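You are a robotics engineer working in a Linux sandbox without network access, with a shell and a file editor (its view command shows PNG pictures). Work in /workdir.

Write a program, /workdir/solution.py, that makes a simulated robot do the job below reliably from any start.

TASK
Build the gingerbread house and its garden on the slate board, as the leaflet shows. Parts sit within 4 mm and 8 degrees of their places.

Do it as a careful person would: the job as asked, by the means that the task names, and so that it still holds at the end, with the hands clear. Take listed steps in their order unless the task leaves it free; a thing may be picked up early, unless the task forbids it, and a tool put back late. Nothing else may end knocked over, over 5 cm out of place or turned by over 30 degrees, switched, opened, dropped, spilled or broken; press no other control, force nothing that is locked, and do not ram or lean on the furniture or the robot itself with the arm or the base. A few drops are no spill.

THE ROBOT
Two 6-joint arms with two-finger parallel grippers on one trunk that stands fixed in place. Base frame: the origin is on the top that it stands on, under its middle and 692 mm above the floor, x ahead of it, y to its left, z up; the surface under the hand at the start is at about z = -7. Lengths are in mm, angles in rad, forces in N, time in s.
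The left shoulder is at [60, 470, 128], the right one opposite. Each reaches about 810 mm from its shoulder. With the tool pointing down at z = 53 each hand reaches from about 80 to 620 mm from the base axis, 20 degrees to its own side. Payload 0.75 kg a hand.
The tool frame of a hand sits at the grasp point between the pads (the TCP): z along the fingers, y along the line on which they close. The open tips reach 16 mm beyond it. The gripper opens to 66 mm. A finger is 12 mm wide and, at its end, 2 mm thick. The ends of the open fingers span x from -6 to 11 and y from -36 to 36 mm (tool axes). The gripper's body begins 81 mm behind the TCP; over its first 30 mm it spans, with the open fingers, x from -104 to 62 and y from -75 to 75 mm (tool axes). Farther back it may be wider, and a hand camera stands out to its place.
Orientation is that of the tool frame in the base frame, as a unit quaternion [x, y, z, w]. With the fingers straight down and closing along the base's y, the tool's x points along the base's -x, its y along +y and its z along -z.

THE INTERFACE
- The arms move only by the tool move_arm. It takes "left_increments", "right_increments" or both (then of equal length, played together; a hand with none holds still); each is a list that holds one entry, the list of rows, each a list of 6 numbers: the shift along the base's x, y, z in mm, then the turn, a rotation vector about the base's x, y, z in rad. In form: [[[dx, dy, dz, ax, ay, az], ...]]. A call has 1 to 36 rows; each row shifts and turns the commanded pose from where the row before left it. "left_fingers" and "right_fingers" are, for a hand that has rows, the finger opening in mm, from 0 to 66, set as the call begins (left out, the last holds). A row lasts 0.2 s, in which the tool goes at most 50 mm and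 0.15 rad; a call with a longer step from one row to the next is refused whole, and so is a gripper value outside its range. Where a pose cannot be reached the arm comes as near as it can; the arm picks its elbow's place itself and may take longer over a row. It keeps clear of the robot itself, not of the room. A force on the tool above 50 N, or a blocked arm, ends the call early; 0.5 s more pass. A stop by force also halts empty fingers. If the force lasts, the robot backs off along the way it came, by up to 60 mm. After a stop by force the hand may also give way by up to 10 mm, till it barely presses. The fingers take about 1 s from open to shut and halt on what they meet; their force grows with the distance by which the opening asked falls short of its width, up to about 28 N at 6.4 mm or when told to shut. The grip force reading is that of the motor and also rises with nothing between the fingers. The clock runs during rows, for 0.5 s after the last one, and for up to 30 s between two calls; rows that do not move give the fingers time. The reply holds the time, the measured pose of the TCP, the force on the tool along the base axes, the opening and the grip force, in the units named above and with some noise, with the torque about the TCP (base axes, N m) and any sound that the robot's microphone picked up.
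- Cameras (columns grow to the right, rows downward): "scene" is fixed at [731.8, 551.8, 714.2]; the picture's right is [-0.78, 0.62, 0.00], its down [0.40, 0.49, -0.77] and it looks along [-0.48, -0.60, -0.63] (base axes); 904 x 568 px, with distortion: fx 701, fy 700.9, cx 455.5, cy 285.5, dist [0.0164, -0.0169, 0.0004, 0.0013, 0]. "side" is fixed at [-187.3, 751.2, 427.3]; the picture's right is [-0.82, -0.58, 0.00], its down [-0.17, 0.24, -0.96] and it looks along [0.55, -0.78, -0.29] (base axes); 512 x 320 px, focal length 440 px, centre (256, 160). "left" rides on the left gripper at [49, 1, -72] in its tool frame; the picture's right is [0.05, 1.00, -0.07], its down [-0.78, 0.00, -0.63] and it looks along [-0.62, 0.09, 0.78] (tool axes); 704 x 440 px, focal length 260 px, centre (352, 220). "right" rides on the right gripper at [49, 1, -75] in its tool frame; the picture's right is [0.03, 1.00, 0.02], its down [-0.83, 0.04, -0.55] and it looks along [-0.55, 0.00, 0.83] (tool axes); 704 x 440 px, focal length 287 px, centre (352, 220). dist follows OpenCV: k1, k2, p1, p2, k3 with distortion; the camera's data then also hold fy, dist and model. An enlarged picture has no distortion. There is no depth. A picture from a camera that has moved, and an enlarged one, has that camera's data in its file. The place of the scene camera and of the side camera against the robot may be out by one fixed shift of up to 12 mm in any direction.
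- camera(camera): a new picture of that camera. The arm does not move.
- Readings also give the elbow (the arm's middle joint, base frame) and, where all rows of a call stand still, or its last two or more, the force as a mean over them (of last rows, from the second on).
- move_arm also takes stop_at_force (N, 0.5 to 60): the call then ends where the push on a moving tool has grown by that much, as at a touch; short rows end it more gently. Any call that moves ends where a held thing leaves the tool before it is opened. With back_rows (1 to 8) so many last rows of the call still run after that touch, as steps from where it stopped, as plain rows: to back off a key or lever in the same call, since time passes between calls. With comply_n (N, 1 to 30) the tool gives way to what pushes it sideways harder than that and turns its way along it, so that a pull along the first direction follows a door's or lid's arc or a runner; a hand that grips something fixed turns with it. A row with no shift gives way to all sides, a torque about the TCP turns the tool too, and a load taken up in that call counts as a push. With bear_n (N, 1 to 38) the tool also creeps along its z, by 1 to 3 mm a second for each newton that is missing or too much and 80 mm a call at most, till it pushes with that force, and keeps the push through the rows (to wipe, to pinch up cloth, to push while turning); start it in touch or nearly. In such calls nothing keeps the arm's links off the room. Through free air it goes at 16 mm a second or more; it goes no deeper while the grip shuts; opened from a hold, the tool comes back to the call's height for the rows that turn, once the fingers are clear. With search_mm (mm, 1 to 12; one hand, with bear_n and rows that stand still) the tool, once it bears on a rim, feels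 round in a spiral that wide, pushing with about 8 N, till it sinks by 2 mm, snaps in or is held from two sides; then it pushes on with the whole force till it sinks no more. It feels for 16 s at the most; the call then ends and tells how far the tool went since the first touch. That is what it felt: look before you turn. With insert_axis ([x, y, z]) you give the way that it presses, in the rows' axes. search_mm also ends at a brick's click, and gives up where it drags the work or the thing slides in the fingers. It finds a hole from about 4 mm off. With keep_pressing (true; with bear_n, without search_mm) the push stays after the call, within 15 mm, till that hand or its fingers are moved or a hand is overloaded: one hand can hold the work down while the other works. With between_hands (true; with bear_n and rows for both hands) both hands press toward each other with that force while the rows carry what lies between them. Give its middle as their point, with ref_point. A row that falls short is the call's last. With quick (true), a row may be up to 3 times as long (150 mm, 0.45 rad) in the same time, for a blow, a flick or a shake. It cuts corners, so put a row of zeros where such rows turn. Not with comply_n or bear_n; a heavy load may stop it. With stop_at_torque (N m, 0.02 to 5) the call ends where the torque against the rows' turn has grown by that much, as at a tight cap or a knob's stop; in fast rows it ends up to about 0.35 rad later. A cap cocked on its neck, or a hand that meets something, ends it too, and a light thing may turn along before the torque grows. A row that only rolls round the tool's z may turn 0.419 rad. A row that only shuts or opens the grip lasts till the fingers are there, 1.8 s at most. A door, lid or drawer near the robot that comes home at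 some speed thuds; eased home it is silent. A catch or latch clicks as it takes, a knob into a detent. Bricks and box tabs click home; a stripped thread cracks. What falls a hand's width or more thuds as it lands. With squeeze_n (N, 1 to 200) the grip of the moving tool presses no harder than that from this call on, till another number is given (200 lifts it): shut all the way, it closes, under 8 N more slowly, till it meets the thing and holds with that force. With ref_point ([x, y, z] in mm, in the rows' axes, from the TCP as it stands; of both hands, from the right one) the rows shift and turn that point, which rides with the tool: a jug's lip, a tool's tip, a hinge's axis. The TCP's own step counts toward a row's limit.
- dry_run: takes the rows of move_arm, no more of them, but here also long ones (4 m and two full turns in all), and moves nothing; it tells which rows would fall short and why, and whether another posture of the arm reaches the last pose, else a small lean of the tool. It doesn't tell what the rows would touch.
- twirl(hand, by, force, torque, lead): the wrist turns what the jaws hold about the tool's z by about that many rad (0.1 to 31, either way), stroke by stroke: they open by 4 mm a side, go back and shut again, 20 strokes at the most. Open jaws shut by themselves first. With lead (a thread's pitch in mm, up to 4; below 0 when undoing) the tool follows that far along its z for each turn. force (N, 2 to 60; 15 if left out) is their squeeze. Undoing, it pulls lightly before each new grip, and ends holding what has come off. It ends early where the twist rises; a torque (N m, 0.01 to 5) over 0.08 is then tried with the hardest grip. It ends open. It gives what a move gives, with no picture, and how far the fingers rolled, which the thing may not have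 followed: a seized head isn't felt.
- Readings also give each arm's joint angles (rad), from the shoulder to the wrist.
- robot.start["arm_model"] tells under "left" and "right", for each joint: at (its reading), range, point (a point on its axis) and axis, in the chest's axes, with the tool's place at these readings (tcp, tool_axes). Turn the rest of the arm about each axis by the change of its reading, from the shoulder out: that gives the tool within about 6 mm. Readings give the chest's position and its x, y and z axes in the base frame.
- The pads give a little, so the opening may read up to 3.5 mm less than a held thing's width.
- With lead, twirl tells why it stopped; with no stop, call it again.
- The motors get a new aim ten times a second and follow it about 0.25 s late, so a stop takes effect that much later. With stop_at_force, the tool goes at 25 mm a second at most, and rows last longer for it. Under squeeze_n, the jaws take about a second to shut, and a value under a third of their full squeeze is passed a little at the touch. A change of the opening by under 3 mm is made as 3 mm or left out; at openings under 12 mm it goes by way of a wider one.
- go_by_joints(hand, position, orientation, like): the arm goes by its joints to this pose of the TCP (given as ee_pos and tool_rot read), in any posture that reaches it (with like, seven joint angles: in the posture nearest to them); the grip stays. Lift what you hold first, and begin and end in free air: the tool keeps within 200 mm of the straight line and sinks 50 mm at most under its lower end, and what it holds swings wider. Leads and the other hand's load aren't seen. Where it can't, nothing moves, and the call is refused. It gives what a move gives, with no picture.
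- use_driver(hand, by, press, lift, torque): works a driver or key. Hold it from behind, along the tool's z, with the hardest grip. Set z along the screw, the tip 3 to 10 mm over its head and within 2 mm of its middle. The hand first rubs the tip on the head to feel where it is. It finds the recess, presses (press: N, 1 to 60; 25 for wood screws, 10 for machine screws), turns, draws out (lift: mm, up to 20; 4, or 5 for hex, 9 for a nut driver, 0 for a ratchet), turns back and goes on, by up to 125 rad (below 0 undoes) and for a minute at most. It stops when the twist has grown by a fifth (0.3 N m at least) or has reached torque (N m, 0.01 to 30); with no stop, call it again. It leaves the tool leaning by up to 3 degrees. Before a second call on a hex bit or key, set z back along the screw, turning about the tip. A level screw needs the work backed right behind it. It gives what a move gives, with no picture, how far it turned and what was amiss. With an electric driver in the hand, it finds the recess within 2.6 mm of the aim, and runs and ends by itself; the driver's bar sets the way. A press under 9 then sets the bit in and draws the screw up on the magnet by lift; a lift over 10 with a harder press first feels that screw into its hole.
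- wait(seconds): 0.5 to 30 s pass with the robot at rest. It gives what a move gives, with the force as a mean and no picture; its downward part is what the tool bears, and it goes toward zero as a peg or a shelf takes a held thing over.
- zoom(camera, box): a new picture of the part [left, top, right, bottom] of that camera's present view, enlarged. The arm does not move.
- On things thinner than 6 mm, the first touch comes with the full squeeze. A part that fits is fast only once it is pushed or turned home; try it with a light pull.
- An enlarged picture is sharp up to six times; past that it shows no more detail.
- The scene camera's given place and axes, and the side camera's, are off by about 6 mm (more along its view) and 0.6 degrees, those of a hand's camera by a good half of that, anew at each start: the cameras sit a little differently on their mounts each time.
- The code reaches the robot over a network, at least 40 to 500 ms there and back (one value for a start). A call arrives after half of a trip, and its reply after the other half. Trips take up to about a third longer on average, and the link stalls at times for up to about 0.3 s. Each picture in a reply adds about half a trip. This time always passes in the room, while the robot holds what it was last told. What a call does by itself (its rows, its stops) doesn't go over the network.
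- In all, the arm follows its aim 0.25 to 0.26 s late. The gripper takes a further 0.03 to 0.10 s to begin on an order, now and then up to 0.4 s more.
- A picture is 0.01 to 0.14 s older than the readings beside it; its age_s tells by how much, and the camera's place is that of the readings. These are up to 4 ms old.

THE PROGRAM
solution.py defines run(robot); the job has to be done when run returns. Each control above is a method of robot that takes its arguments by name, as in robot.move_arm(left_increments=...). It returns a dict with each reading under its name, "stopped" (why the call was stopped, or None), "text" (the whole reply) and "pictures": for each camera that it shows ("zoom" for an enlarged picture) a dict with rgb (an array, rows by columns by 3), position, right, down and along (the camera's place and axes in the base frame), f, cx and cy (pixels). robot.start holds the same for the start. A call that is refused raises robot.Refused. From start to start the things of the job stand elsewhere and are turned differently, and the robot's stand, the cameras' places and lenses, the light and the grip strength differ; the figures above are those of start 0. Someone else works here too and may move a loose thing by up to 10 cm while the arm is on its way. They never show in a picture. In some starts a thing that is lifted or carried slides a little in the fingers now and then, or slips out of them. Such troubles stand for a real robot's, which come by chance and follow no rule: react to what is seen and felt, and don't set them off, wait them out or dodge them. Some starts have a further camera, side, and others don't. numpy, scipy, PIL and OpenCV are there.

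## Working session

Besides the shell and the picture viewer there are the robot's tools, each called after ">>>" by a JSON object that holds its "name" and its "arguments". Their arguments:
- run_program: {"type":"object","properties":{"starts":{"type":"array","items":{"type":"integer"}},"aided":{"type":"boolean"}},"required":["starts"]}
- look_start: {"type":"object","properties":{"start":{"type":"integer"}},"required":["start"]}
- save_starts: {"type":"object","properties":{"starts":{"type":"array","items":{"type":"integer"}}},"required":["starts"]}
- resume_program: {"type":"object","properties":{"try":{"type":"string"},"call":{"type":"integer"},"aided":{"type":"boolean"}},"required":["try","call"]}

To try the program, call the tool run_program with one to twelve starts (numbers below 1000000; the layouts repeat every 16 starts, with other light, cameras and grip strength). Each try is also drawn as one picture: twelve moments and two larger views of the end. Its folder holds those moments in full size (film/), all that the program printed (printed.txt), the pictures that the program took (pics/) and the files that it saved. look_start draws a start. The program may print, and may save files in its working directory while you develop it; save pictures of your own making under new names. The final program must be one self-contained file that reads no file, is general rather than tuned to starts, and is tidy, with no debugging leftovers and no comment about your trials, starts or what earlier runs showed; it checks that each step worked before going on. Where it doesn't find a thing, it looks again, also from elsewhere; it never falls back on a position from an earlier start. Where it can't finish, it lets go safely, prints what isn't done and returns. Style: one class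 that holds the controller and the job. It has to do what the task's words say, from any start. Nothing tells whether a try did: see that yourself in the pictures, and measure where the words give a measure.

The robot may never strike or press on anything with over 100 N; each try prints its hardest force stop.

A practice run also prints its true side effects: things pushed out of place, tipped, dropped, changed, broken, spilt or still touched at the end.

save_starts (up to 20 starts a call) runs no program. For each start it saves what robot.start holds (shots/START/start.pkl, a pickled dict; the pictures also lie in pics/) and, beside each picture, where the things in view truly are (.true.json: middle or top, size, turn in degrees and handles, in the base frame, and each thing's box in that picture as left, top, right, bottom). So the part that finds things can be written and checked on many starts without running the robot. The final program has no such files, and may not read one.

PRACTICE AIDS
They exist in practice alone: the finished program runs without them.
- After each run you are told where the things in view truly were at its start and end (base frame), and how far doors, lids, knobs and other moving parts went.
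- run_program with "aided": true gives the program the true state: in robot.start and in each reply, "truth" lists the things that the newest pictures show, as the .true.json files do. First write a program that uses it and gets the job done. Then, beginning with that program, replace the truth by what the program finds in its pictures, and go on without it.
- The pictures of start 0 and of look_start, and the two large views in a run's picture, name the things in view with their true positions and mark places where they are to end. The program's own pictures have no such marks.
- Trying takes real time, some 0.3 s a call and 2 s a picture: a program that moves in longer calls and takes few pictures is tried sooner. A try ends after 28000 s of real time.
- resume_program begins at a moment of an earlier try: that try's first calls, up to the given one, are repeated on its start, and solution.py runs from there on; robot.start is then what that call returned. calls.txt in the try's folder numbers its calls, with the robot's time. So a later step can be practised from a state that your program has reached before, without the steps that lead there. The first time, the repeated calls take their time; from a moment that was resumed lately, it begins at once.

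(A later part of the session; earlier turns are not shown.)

```bash
cd /workdir && cat src/80_plan.py
```

```text
    # ---------------------------------------------------------------------------------------- planning

    def face_grips(self, shape):
        """The tool's pose in a part's frame, the cost, the width held and the opening, for grips on its faces."""
        width = 2 * shape.high[1]
        for (x, z), lean in itertools.product(np.multiply(shape.holds, self.scale), np.radians(range(-90, 91, 10))):
            pose = shift((x, 0, z)) @ turn(1, np.pi + lean) @ shift(-PAD)
            outline = carry(inverse(pose), shape.edges[:, 0] * self.scale) - PAD
            depth = -outline[np.abs(outline[:, 0]) < 9, 2].min()
            if depth < STANDOFF - 16 and outline[:, 2].min() > -62:
                yield pose, abs(x) / 70 + 0.5 * lean ** 2 + np.exp(-depth / 12), width, width + OPENING - THICK

    def edge_grips(self, shape):
        """The same for grips of the fingertips on its edges."""
        ways = itertools.product(shape.pinches, np.radians(range(-60, 61, 20)), (0, np.pi), (0, 4))
        for (x, z, slant, width), lean, roll, depth in ways:
            pose = self.sized(shift((x, 0, z))) @ turn(0, -np.pi / 2) @ turn(2, np.radians(slant) + roll)
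            pose, opening = pose @ turn(1, lean) @ shift(depth * Z - TIP), min(width * self.scale + 7, WIDE)
            fingers = finger_balls(opening)
            if (shape_distance(shape, carry(pose, fingers[:, :3]) / self.scale) > fingers[:, 3]).all():
                lever = length(shape.middle - (x, 0, z))
                yield pose, 3 + lever / 70 + 0.5 * lean ** 2 - depth / 8, width * self.scale, opening

    def grips(self, shape):
        """The table of the ways to hold a part. The second half are the first ones turned about the part's upright
        axis. Apart tells how far one hand is from another that takes the part over, which is by its faces only."""
        if not hasattr(shape, "grips"):
            rows = [(*row, False) for row in self.face_grips(shape)] + [(*row, True) for row in self.edge_grips(shape)]
            rows += [(turn(2, np.pi) @ pose, *rest) for pose, *rest in rows]
            poses, costs, widths, openings, edgewise = map(np.array, zip(*rows))
            fingers = np.array([np.r_[finger_balls(opening), finger_balls(width)[:18]]
                                for opening, width in zip(openings, widths)])
            hands = np.array([np.r_[LINK_BALLS[FIRST_HAND:, 1:], balls] for balls in fingers])
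            centres, radii = carry(poses, hands[..., :3]), hands[0, :, 3]
            apart = np.zeros((len(rows), len(rows)))
            for taker in np.flatnonzero(~edgewise):
                gaps = (cdist(centres.reshape(-1, 3), centres[taker]) - radii).min(1)
                apart[:, taker] = (gaps.reshape(len(rows), -1) - radii).min(1)
            shape.grips = Record(poses=poses, costs=costs, widths=widths, openings=openings, edgewise=edgewise,
                                 fingers=fingers, apart=apart)
        return shape.grips

    def strain(self, arm, tools, hand, spared=(), least=1.0, allowed=True):
        """The cost of going through tool poses, given by stage and by candidate: infinite where one is out of
        reach or leaves less than the least clearance, and raised where it comes near to that."""
        q = self.joints_for(arm, tools)
        room, costs = joint_room(q).min(0), np.full(tools.shape[1], np.inf)
        fit = allowed & (room > 0) & (np.ptp(q, axis=0).max(-1) < 1.5)
        if fit.any():
            hand = hand[fit] if hand.ndim == 3 else hand
            free = np.min([self.clearance(arm, stage[fit], hand, spared, alone=True) for stage in q], 0)
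            costs[fit] = np.where(free > least, 2 * np.exp((least - free) / (3 + least)), np.inf)
        return costs + 1.5 * np.exp(-np.abs(room) / 0.1) + np.exp((0.36 - q[..., 2].min(0)) / 0.2)

    def grip_on(self, part):
        """The grip that comes nearest to how the part now sits in its hand."""
        steps = step_between(self.pose(part) @ self.grips(part.shape).poses, self.tool(part.arm))
        return length(steps * (1, 1, 1, 60, 60, 60)).argmin()

    def pick_costs(self, arm, part):
        """For each grip, the cost of taking the part with it. A part in a hand has only the grip that it is in,
        and only one that has fallen is taken by its edges."""
        grips = self.grips(part.shape)
        if part.arm:
            return np.where((np.arange(len(grips.poses)) == self.grip_on(part)) & (part.arm is arm), 0, np.inf)
        tools, top = self.pose(part) @ grips.poses, self.lift_height(part)
        stages = [tools @ shift(-back * Z) for back in (0, 18, STANDOFF)]
        stages += [shift(up * Z) @ tools for up in (top / 2, top)]
        return self.strain(arm, np.array(stages), grips.fingers, [part], allowed=~grips.edgewise | (not part.on))

    def lift_height(self, part):
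        return max(part.place.gates if part.place else (), default=12) * self.scale + 24

    def site(self, place):
        return self.pose(place.on) @ self.sized(place.pose) if place.on else place.pose

    def retreat(self, tool, back, place):
        """The tool's pose, or poses, drawn back so far from a part that was let go at this place. A roof panel
        rests on the lower finger, which therefore leaves up the slope so as not to drag it aside."""
        if place and place.kind == "roof panel":
            uphill = np.cross(self.site(place)[:3, 0], tool[..., :3, 1])
            return shift(back * uphill * np.sign(uphill[..., 2:])) @ tool
        return tool @ shift(-back * Z)

    def place_costs(self, arm, place, part):
        """For each grip, the cost of setting the part down with it, and where against the place it is let go."""
        grips = self.grips(part.shape)
        poses = grips.poses.copy()
        if part.arm:
            grip, held = self.grip_on(part), inverse(self.pose(part)) @ self.tool(part.arm)
            poses[[grip, grip - len(poses) // 2]] = held, turn(2, np.pi) @ held
        costs, ends = np.full(len(poses), np.inf), np.tile(np.eye(4), (len(poses), 1, 1))
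        fingers = np.concatenate([finger_balls(grips.widths[0] + more) for more in (5, 0)])
        for rank, end in enumerate(RELEASES.get(place.kind, [np.eye(4)])):
            tools = self.site(place) @ end @ poses
            top = max(place.gates, default=0) * self.scale + 28 - end[2, 3]
            stages = [self.retreat(tools, back, place) for back in (0, 18, STANDOFF)]
            stages += [shift(up * Z) @ tools for up in (top / 2, top)]
            cost = self.strain(arm, np.array(stages), fingers, [part], allowed=~grips.edgewise) + 0.25 * rank
            ends[cost < costs], costs = end, np.minimum(cost, costs)
        return costs, ends

    def plan(self, place, part):
        """The cheapest way of the part to its place, as a cost, a chain of (arm, grip) with a handover between
        each two, and the pose against the place at which the part is let go."""
        grips = self.grips(part.shape)
        count = len(grips.poses)
        busy = np.array([[np.inf if arm.held and arm.held is not part else 0] for arm in self.arms])
        costs, ends = map(np.array, zip(*(self.place_costs(arm, place, part) for arm in self.arms)))
        turned = np.roll(costs, count // 2, 1)
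        ends = np.where((turned < costs)[..., None, None], np.roll(ends, count // 2, 1) @ turn(2, np.pi), ends)
        handover = np.where(grips.apart > 5, 2.2 + 2 * np.exp((5 - grips.apart) / 4), np.inf)
        ahead = [np.minimum(costs, turned) + grips.costs + busy]  # by the count of handovers still to come
        for _ in range(2):
            ahead.append((handover + ahead[-1][::-1, None]).min(-1) + 0.6 * grips.costs + busy)
        total = np.array(ahead) + [self.pick_costs(arm, part) for arm in self.arms]
        left, side, grip = np.unravel_index(total.argmin(), total.shape)
        chain = [(self.arms[side], grip)]
        for later in ahead[:left][::-1]:
            side = 1 - side
            grip = (handover[grip] + later[side]).argmin()
            chain.append((self.arms[side], grip))
        return Record(cost=total.min(), place=place, part=part, chain=chain, end=ends[side, grip])

    def meeting(self, giver, grip):
        """The giver's joint readings at which the other hand can take its part with this grip."""
        part, taker = giver.held, self.other(giver)
        held = inverse(self.pose(part)) @ self.tool(giver)
        down, across = unit(held[:3, 2] + grip[:3, 2]), unit(grip[:3, 2] - held[:3, 2]) * giver.side
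        middle = shift((held[:3, 3] + grip[:3, 3]) / 2)
        middle[:3, :3] = np.c_[np.cross(down, across), across, -down]
        spots = self.random.uniform((190, -120, 170, -0.5, -1.2, -0.7), (460, 120, 330, 0.5, 0.4, 0.7), (400, 6))
        poses = twist(spots) @ inverse(middle)
        costs = self.strain(giver, np.array([poses @ held, poses @ held @ shift(-STANDOFF * Z)]),
                            self.hand_balls(OPENING, part, inverse(held)), least=12)
        costs += self.strain(taker, np.array([poses @ grip, poses @ grip @ shift(-STANDOFF * Z)]),
                             finger_balls(OPENING), least=12)
        if not np.isfinite(costs.min()):
            raise RuntimeError("no room to hand the %s over" % part.kind)
        return self.joints_for(giver, poses[(costs + 0.4 * np.abs(spots[:, 4])).argmin()] @ held)

    def viewpoint(self, arm, points, facing, groups, taken=()):
        """The few joint readings from which the arm's camera best sees each group of things about these points.
        It should look along the direction facing, or against it, and not as in the pictures already taken."""
        camera, middle = self.cameras[arm.name], points.mean(0)
        nearest = 140 + 0.7 * length(points - middle).max()
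        heading, dip, roll, distance = self.random.uniform((-np.pi, 0.2, -np.pi, nearest),
                                                           (np.pi, 1.4, np.pi, 520), (4000, 4)).T
        rays = shift(middle) @ turn(2, heading) @ turn(1, np.pi / 2 + dip) @ shift(-np.outer(distance, Z))
        q = self.joints_for(arm, rays @ turn(2, roll) @ turn(0, -0.25) @ inverse(camera.mount))
        worth = (2 * np.minimum(np.abs(rays[:, :3, 2] @ facing), 0.7) - distance / 250
                 - length((q - arm.q) * JOINT_REACH) / 900)
        for picture in taken:
            worth -= np.exp(-length(unit(middle - picture.pose[:3, 3]) - rays[:, :3, 2]) / 0.4)
        best = np.flatnonzero(joint_room(q) > 0.05)
        best = best[np.argsort(-worth[best])[:250]]
        best = best[self.clearance(arm, q[best], finger_balls(WIDE)) > 22][:36:3]
        if not len(best):
            raise RuntimeError("no view for the %s hand" % arm.name)
        other = self.other(arm)
        for i in best:
            view = Record(pose=self.lens_pose(camera, q[i]), f=camera.f * 2, centre=camera.centre * 2,
                          size=camera.size * 2, stands=[(arm, q[i], WIDE), (other, other.q, other.gap)])
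            for group in groups:
                shown = [track.points for track in self.outlines(view, group)] + [np.zeros((0, 3))]
                worth[i] += np.log(8 + (cdist(np.concatenate(shown), points).min(1) < 40).sum())
        return q[best[np.argsort(-worth[best])[:4]]]
```

```bash
cd /workdir && cat src/85_look.py src/70_move.py
```

```text
    # ----------------------------------------------------------------------------------------- looking

    def overview(self):
        """Takes both hands along their stations over the table and gives the pictures."""
        pictures = []
        for x, y, z, heading, lean, roll in STATIONS:
            goals = []
            for arm in self.arms:
                angles = self.random.normal(np.radians((heading * arm.side, 180 + lean, roll * arm.side)), 0.04)
                tool = shift((x, y * arm.side, z)) @ turn(2, angles[0]) @ turn(1, angles[1]) @ turn(0, angles[2])
                goals.append((arm, solve_joints(inverse(arm.shoulder) @ tool)))
            if self.rooms and (not pictures or any(arm.held for arm in self.arms)):
                for arm, goal in goals:
                    if self.clearance(arm, goal[None], alone=True) > BERTH:
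                        self.travel(arm, goal)
                    if not arm.held:
                        self.set_fingers(arm, WIDE)
            else:
                self.play([(arm, self.rows_for(arm, self.paced(arm, [goal]))) for arm, goal in goals])
            pictures += [self.snap(arm.name) for arm in self.arms]
        return pictures

    def survey(self):
        """Finds the board, the racks, all parts and whatever stands in the way."""
        pictures, whole = self.overview(), self.snap("scene")
        if not (self.find_again(self.board, pictures) or self.find_board(pictures + [whole])):
            raise RuntimeError("the board was not found")
        for rack in self.racks:
            if not (self.find_again(rack, pictures) or self.find_rack(rack, pictures + [whole])):
                raise RuntimeError("the %s was not found" % rack.kind)
        self.fuse_each(pictures, [self.board] + self.racks)
        unread = [rack for rack in self.racks if not rack.studied]
        for rack in unread:
            self.read_rack(rack, rack.stock, self.best_views(pictures, rack, 4))
        for camera in self.cameras.values():
            if not camera.sound:
                self.find_camera(camera)
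        if whole.camera.sound:
            self.locate([whole])
            pictures.append(whole)
        for part in self.parts[:-1]:
            if not (part.on or part.arm):
                self.seek(part, pictures)
        if not (self.candy.arm or self.in_place(self.candy) or self.find_candy(pictures)):
            self.remove(self.candy)
        self.find_leaflet(pictures)
        self.find_rest(pictures)
        self.map_room(pictures)
        for rack in unread:
            self.study_rack(rack)
        self.surveyed = True

    def outline_points(self, thing):
        return carry(self.model(thing), thing.shape.edges[::max(1, len(thing.shape.edges) // 60), 0])

    def study_rack(self, rack):
        """Takes close views of a rack until it is sure which part stands in which slot."""
        arm, pictures, things = self.arms[int(self.middle(rack)[1] < 0)], [], [rack] + rack.stock
        while len(pictures) < 4:
            points = np.concatenate([self.outline_points(thing) for thing in things])
            self.travel(arm, *self.viewpoint(arm, points, self.pose(rack)[:3, 1] * 1.4, [rack.stock], pictures))
            pictures.append(self.snap(arm.name, points))
            self.fuse(pictures[-1:], [rack, self.board])
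            if len(pictures) > 1 and self.read_rack(rack, rack.stock, pictures) > 60:
                break
        self.fuse_each(pictures, things)
        for part in rack.stock:
            part.slot = Record(kind="slot", on=rack, pose=shift(part.seat[:3, 3] * (0, 1, 1)),
                               gates=(RACK_TOP - RACK_FLOOR,), play=IN_SLOT)
        rack.studied = True

    def seen(self, *things):
        """Whether the last look recognised these things, taken together."""
        shown = sum(thing.shown for thing in things)
        return shown >= 12 and self.matches(things) > 0.42 * shown

    def matches(self, things):
        return sum(thing.shown * thing.matched for thing in things)

    def look(self, names, points, subject=None):
        """Fits the things about these points to new pictures."""
        pictures = [self.snap(name, points) for name in names if self.cameras[name].sound]
        pictures = [picture for picture in pictures if picture]
        self.fit(pictures, [thing for thing in self.things
                            if thing.shape.stuff.any() and self.distances(thing, points).min() < 60], [subject])
        return pictures

    def fit(self, pictures, things, subjects):
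        """Fits the things to the pictures. A subject, a held part or a thing on the table is searched for if it
        matches poorly; any other thing that does so is noted as missed."""
        for thing in self.things:
            thing.shown = 0
        prior = self.state, self.covariance
        self.fuse(pictures, things)
        for thing in sorted(things, key=lambda thing: bool(thing.on)):
            if among(thing, subjects) or not thing.on:
                prior = self.follow_up(thing, things, pictures, prior)
        for thing in things:
            if thing.shown > 80:
                thing.missed = thing.matched < 0.3

    def follow_up(self, thing, things, pictures, prior):
        """Searches for a thing that seems to have been displaced, in those pictures that don't show it edge on,
        and keeps the find if the things then fit clearly better. Gives the prior for any further fit."""
        group, frame, seat = [thing] + self.riders(thing), self.pose(thing) @ shift(thing.pivot), thing.seat
        shown, matches = sum(other.shown for other in group), self.matches(things)
        if shown - self.matches(group) < max(18, 0.3 * shown):
            return prior
        views = [picture for picture in pictures if thing.shape.stuff[0] != GINGER
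                 or abs(unit(self.middle(thing) - picture.pose[:3, 3]) @ frame[:3, 1]) > 0.25]
        motion, score = self.search(group, views, frame, thing.play[1])
        if score < max(self.search(group, views, frame, np.zeros(6), 10)[1] + 0.12, 0.3):
            return prior
        before = self.state, self.covariance, [(other.shown, other.matched) for other in things]
        thing.seat = seat @ twist(self.state[thing.index]) @ inverse(frame) @ motion @ frame
        self.state, self.covariance = moved = prior[0].copy(), prior[1].copy()
        self.state[thing.index] = 0
        self.loosen(thing.index, thing.play[1] / 10)
        self.fuse(pictures, things)
        shown = sum(other.shown for other in group)
        if self.matches(things) - matches > max(18, 0.18 * shown) and self.matches(group) > 0.6 * shown:
            return moved
        thing.seat, self.state, self.covariance = seat, *before[:2]
        for other, result in zip(things, before[2]):
            other.shown, other.matched = result
        return prior

    def view(self, arm, points, facing, groups, pictures):
        """Takes the arm to a viewpoint that is unlike those of the pictures."""
        self.travel(arm, *self.viewpoint(arm, points, facing, groups, pictures))
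        self.set_fingers(arm, WIDE)

    def examine(self, arm, points, facing, groups, helpers=(), pictures=None):
        """Looks from up to three new places, until each group of things has been recognised."""
        pictures = [] if pictures is None else pictures
        for _ in range(3):
            self.view(arm, points, facing, groups, pictures)
            pictures += self.look(helpers or [arm.name], points, groups[0][0])
            if all(self.seen(*group) for group in groups):
                return True
        return False

    def free_arm(self, pose):
        """The empty hand that is nearest to this pose."""
        return min((arm for arm in self.arms if not arm.held), key=lambda arm: self.miss(arm, pose))

    def misfit(self, part, pose):
        """How far the part is from this pose, either way round, in units of what is allowed."""
        middle = shift(part.shape.middle * self.scale)
        steps = step_between(pose @ turn(2, np.array([0, np.pi])) @ middle, self.pose(part) @ middle)
        if part is self.candy:
            steps[:, 3:] = np.cross(pose[:3, 0], self.pose(part)[:3, 0])
        return max(length(steps[0, :3]) / 4, length(steps[:, 3:]).min() / np.radians(8))

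    def in_place(self, part):
        return among(part.place, self.places) and not part.astray

    def doubtful(self):
        """The parts that count as placed, but no longer seem to sit well."""
        return [part for part in self.parts if self.in_place(part) and not self.covered(part)
                and (part.missed or self.misfit(part, self.site(part.place)) > TOLERATED)]

    def covered(self, part):
        """Whether a part of a later step sits on this one."""
        later = [other for other in self.parts if self.in_place(other) and other.place.step > part.place.step]
        return any(self.distances(part, carry(self.model(other), other.shape.edges[:, 0])).min() < 3 for other in later)

    def inspect(self, part, place):
        """Looks afresh from two sides whether the part is at this place, and how it sits there."""
        site, pictures = self.site(place), []
        self.note_placed(part, place)
        self.loosen(part.index, 2 * IN_PLACE[0])
        arm, points = self.free_arm(site), self.outline_points(part)
        found = sum(self.examine(arm, points, site[:3, 1], [[part]], self.cameras, pictures) for _ in range(2))
        part.astray, part.missed = self.misfit(part, site) > TOLERATED, False
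        return found > 0

    def confirm(self, part):
        if not self.inspect(part, part.place):
            self.lose(part)
            raise RuntimeError("the %s has left its place" % part.kind)

    def seek(self, part, overview):
        """Looks for a lost biscuit: in a slot or a place where it was lost, fallen there, or fallen elsewhere."""
        self.remove(part)
        last = carry(part.trace, part.shape.middle)
        for place in [part.slot] + [place for place in self.due_places() if place.kind == part.kind]:
            if length(self.site(place)[:2, 3] - last[:2]) < 40 and self.inspect(part, place) and part.matched > 0.6:
                return
            self.remove(part)
        for x, y, _ in (last, self.stray_spot(overview, last)):
            arm, pictures = self.free_arm(shift((x, y, 0))), []
            points = corners((-70, -70, 0), (70, 70, 60)) + (x, y, self.table)
            for names in 3 * [[arm.name]] + [self.cameras]:
                self.view(arm, points, Z, [], pictures)
                pictures += self.look(names, points)
            if self.find_fallen(part, pictures, x, y):
                return
            self.remove(part)

    def review(self):
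        """Looks over the whole board with each hand."""
        parts, pictures = self.riders(self.board), []
        for part in parts:
            self.loosen(part.index, IN_PLACE[0])
        for arm, facing in zip(self.arms, self.pose(self.board)[:3, :2].T):
            self.examine(arm, np.array([self.middle(part) for part in parts]), facing, [[self.board] + parts],
                         self.cameras, pictures)
        self.reviewed = True

    # ------------------------------------------------------------------------------------------ moving

    def aim(self, arm, q, effort):
        """The command that holds these joint readings with this effort, but for the arm's own lead."""
        return self.as_read(arm, q + np.clip(effort, -joint_slack(q), joint_slack(q)) - SAG * joint_loads(q))

    def rows_for(self, arm, way):
        """The rows that lead through these joint readings, with each joint's friction taken up."""
        rows, sense = [], np.zeros(6)
        for before, q in zip([arm.q, *way], way):
            sense = np.clip(sense + (q - before) / 0.002, -1, 1)
            aim = self.aim(arm, q, sense * joint_slack(q))
            aim = shift(aim[:3, 3]) @ twist(arm.lead) @ shift(-aim[:3, 3]) @ aim
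            row = step_between(arm.command, aim)
            count = int(max(length(row[:3]) / 49, length(row[3:]) / 0.149)) + 1
            rows += [row / count] * count
            arm.command = aim
            arm.lead_doubt += length((q - before) * JOINT_REACH) / 250
        return np.array(rows)

    def play(self, moves, touching=False, **options):
        """Runs the rows of one arm or of both together. Unless it may be touching something, an arm learns
        how far its command has to lead it. Raises RuntimeError if an arm was stopped."""
        count = max(len(rows) for _, rows in moves)
        padded = {arm.name + "_increments": np.pad(rows, ((0, count - len(rows)), (0, 0))) for arm, rows in moves}
        for first in range(0, count, 36):
            batch = {key: [rows[first:first + 36].tolist()] for key, rows in padded.items()}
            reply = self.robot.move_arm(**batch, **options)
            halted = reply["stopped"] or "out of reach" in reply["text"]
            if halted:
                break
        for arm in self.arms:
            self.read(arm, reply)
        for arm, _ in moves:
            self.forget(arm.index[24:], JOINT_NOISE)
            if halted:
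                arm.command, arm.lead_doubt = self.as_read(arm, arm.q), 100.0
            if halted or not (touching or self.pressure(arm) > TOUCH):
                arm.lead_doubt /= arm.lead_doubt + 1
                arm.lead += arm.lead_doubt * (step_between(self.aim(arm, arm.q, arm.effort), arm.command) - arm.lead)
        if halted:
            raise RuntimeError("an arm was stopped: %s" % (reply["stopped"] or "out of reach"))
        if not touching and any(self.pressure(arm) > 2.5 * TOUCH for arm, _ in moves):
            raise RuntimeError("an arm came down on something")

    def lever(self, arm):
        return length(link_frames(arm.q)[5, :2, 3])

    def pressure(self, arm):
        """How hard the hand presses down, from the shoulder's torque beyond its friction."""
        return (arm.effort - joint_slack(arm.q))[1] * STIFFNESS[1] * 1000 / self.lever(arm)

    def set_fingers(self, arm, opening):
        """Opens the fingers so far, or at 0 shuts them gently, and waits till they are at rest."""
        for _ in range(4):
            gap = arm.gap
            if abs(gap - opening) > 2:
                self.play([(arm, np.zeros((1, 6)))], True, squeeze_n=200 if gap > 13 < opening else SQUEEZE,
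                          **{arm.name + "_fingers": opening})
            if abs(arm.gap - gap) < 1:
                break

    def paced(self, arm, nodes, pace=42.0):
        """Joint readings along straight lines through the nodes, a row apart, with a soft start and end."""
        fine = np.concatenate([np.linspace(a, b, 40) for a, b in zip([arm.q, *nodes], nodes)])
        poses = self.as_read(arm, fine)
        steps = step_between(poses[:-1], poses[1:])
        gone = np.r_[0, np.cumsum(np.maximum(length(steps[:, :3]) / pace, length(steps[:, 3:]) / 0.145) + 1e-9)]
        ramp = np.arange(1, int(gone[-1]) + 4) / 3
        marks = np.cumsum(np.minimum(np.minimum(ramp, ramp[::-1]), 1))
        return np.stack([np.interp(marks / marks[-1] * gone[-1], gone, joint) for joint in fine.T], -1)

    def steer(self, arm, tool, touching=False):
        """Moves the tool straight towards this true pose; gives what is left of the way."""
        start = self.tool(arm)
        step = step_between(start, tool)
        count = int(max(length(step[:3]) / 7, length(step[3:]) / 0.08)) + 1
        way = self.joints_for(arm, blend(start, tool, np.arange(count + 1) / count))
        self.play([(arm, self.rows_for(arm, way[1:] + arm.q - way[0]))], touching)
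        return step_between(self.tool(arm), tool)

    def settle(self, arm, tool, tolerance, touching=False):
        """Steers the tool until it is within the tolerances along its own x, y and z, or bears on something."""
        for _ in range(4):
            left = step_between(self.tool(arm), tool)
            there = (np.abs(left[:3] @ tool[:3, :3]) < tolerance).all() and length(left[3:]) < 0.015
            if there or self.pressure(arm) > TOUCH:
                break
            self.steer(arm, tool, touching)

    def lower(self, arm, tool_at, start, end, boldness=1.0):
        """Lowers the tool from level to level, by strides that are harmless for the arm's stiffness at this
        reach. Tells whether it got to the end without being held up."""
        stride = boldness * np.clip(self.lever(arm) ** 2 / 50e3, 1.8, 3.6)
        for level in np.linspace(start, end, int(max(start - end, 0) / stride) + 2)[1:]:
            if all(self.pressure_after(arm, tool_at(level)) > 6.4 for _ in range(2)):
                return False
        return True

    def pressure_after(self, arm, tool):
        """Steers the tool; gives how hard it then presses, with each mm that it stays too high counted as 2 N."""
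        return -2 * self.steer(arm, tool, True)[2] + self.pressure(arm)

    # --------------------------------------------------------------------------------------- clearances

    def hand_balls(self, gap, part=None, seat=None):
        """Balls that fill the fingers, and outline the part that they hold at this seat."""
        balls = finger_balls(gap)
        if part is None:
            return balls
        rim = carry(seat, part.shape.rim[:, :3] * self.scale)
        load = np.concatenate([rim, np.broadcast_to(part.shape.rim[:, 3:], rim.shape[:-1] + (1,))], -1)
        return np.concatenate([np.broadcast_to(balls, rim.shape[:-2] + balls.shape), load], -2)

    def body(self, arm, q, hand=None):
        """The centres and radii of balls that fill the arm at these joint readings; its hand is as it is
        now unless other balls are given for it."""
        if hand is None:
            hand = self.hand_balls(arm.gap, arm.held, arm.held and inverse(self.tool(arm)) @ self.pose(arm.held))
        links = self.links(arm, q)
        frames = links[:, LINK_BALLS[:, 0].astype(int)]
        centres = (frames[..., :3, :3] @ LINK_BALLS[:, 1:4, None])[..., 0] + frames[..., :3, 3]
        radii = np.r_[LINK_BALLS[:, 4], hand.reshape(-1, *hand.shape[-2:])[0, :, 3]]
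        return np.concatenate([centres, carry(links[:, 5], hand[..., :3])], 1), radii

    def room_at(self, points):
        """How far the points are from what the map holds."""
        cells = (points - np.r_[MAP_LOW, self.table + ROOM_CELL / 2]) / ROOM_CELL
        mapped = ndimage.map_coordinates(self.room, np.moveaxis(cells, -1, 0), order=1, mode="nearest")
        return np.minimum(mapped, MAP_HIGH[1] + 60 - np.abs(points[..., 1]))

    def clearance(self, arm, q, hand=None, spared=(), alone=False):
        """How far the arm keeps from everything but the spared things, at each of these joint readings.
        Unless it is alone, that includes the other arm and the postures which that arm has claimed."""
        centres, radii = self.body(arm, q, hand)
        free = np.minimum(centres[..., 2] - self.table, self.room_at(centres))
        own = length(centres[:, FIRST_HAND:, None] - centres[:, None, :FIRST_FOREARM]) - radii[:FIRST_FOREARM]
        free[:, FIRST_HAND:] = np.minimum(free[:, FIRST_HAND:], own.min(-1))
        reach = np.broadcast_to(radii + 40, free.shape)
        for thing in self.things:
            if thing.arm is None and not among(thing, spared):
                near = length(centres - self.middle(thing)) < length(thing.shape.high - thing.shape.middle) + reach
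                local = carry(inverse(self.model(thing)), centres[near])
                free[near] = np.minimum(free[near], shape_distance(thing.shape, local, reach[near]) * self.scale)
        if not alone:
            other = self.other(arm)
            stands, widths = self.body(other, np.r_[[other.q], other.claim])
            for stand in stands:
                free = np.minimum(free, (cdist(centres.reshape(-1, 3), stand) - widths).min(1).reshape(free.shape))
        return np.minimum((free - radii)[:, FIRST_MOVING:].min(1), 45)

    def crowded(self, arm, q):
        """Whether the other arm leaves this one too little room at these joint readings."""
        return self.clearance(arm, q[None])[0] < min(self.clearance(arm, q[None], alone=True)[0] - 1, BERTH)

    def high_postures(self, arm, count):
        """Random joint readings with the hand well above the table."""
        places = self.random.uniform((150, -120, 190), (480, 520, 360), (count, 3)) * (1, arm.side, 1)
        outward = np.arctan2(places[:, 1] - arm.shoulder[1, 3], places[:, 0] - arm.shoulder[0, 3])
        lean, roll = self.random.uniform((0, -2.6), (1.0, 2.6), (count, 2)).T
        q = self.joints_for(arm, shift(places) @ turn(2, outward) @ turn(1, np.pi - lean) @ turn(2, roll))
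        return q[joint_room(q) > 0.05]

    def route(self, arm, goal, alone=False, care=0.75):
        """The corners of a clear path to these joint readings, or None."""
        ends = np.array([arm.q, goal])
        tools = self.links(arm, ends)[:, 5]
        near = [shift(up * Z) @ tools @ shift(-back * Z) for up in (0, 30, 70, 120, 180) for back in (0, 40, 90)][1:]
        raised = [ends - (0, angle, 0, 0, 0, 0) for angle in (0.2, 0.4)]
        near = np.concatenate([self.joints_for(arm, np.concatenate(near))] + raised)
        far = self.high_postures(arm, 40)
        far[::2, 5] = ends[:, 5].mean()
        nodes = np.r_[ends, near[joint_room(near) > 0], far[joint_room(far) > 0]]
        free = self.clearance(arm, nodes, alone=alone)
        kept = (free > min(free[:2].min() + 2, BERTH) * care / 0.75) | (np.arange(len(nodes)) < 2)
        nodes, free = nodes[kept], free[kept]
        spans = cdist(nodes * JOINT_REACH, nodes * JOINT_REACH)
        costs, checked = spans + 25, set()
        for _ in range(150):
            before = dijkstra(costs, indices=0, return_predecessors=True)[1]
            if before[1] < 0:
                break
            path = [1]
            while path[0]:
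                path.insert(0, before[path[0]])
            for a, b in set(zip(path, path[1:])) - checked:
                shares = np.linspace(0, 1, int(spans[a, b] / 12) + 3)
                way = nodes[a] + np.outer(shares, nodes[b] - nodes[a])
                needed = np.minimum(free[a] + 0.06 * spans[a, b] * shares, free[b] + 0.06 * spans[a, b] * shares[::-1])
                needed = np.minimum(np.minimum(care * needed, needed) - 1, BERTH)
                if joint_room(way).min() < min(0, joint_room(ends).min()) or (
                        self.clearance(arm, way, alone=alone) < needed)[1:-1].any():
                    costs[a, b] = costs[b, a] = np.inf
                    break
                checked.add((a, b))
            else:
                return nodes[path[1:]]
        return self.route(arm, goal, alone, care / 2) if care > 0.5 else None

    def travel(self, arm, *goals, meeting=False):
        """Takes the arm to the first of these joint readings that it can get to. Unless they are to meet,
        the other arm makes way if it has to."""
        for goal in goals:
            if meeting or not self.crowded(arm, goal):
                nodes = self.route(arm, goal)
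                if nodes is not None:
                    break
        else:
            nodes = None if meeting else self.route(arm, goals[0], alone=True)
            if nodes is None:
                raise RuntimeError("no clear way for the %s arm" % arm.name)
            self.make_way(self.other(arm), self.paced(arm, nodes)[::-2])
        self.play([(arm, self.rows_for(arm, self.paced(arm, nodes)))])

    def approach(self, arm, tools, meeting=False):
        """Takes the tool to the first of these poses, with the other arm clear of all of them."""
        postures = self.joints_for(arm, np.array(tools))
        other, arm.claim = self.other(arm), postures
        crowded = self.crowded(other, other.q)
        arm.claim = postures[:0]
        if crowded and not meeting:
            self.make_way(other, postures)
        self.travel(arm, postures[0], meeting=meeting)
        return postures

    def make_way(self, arm, postures):
        """Moves the arm clear of these postures of the other one."""
        other = self.other(arm)
        claim, other.claim = other.claim, np.r_[other.claim, postures]
        spots = np.r_[[arm.q], self.high_postures(arm, 200)]
        costs = length((spots - arm.q) * JOINT_REACH) - 30 * self.clearance(arm, spots)
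        other.claim = claim[:0]
        nodes = next((nodes for nodes in (self.route(arm, spot) for spot in spots[np.argsort(costs)[:4]])
                      if nodes is not None), None)
        other.claim = claim
        if nodes is None:
            raise RuntimeError("the %s arm can't make way" % arm.name)
        if length(nodes[-1] - arm.q):
            self.play([(arm, self.rows_for(arm, self.paced(arm, nodes)))])
```

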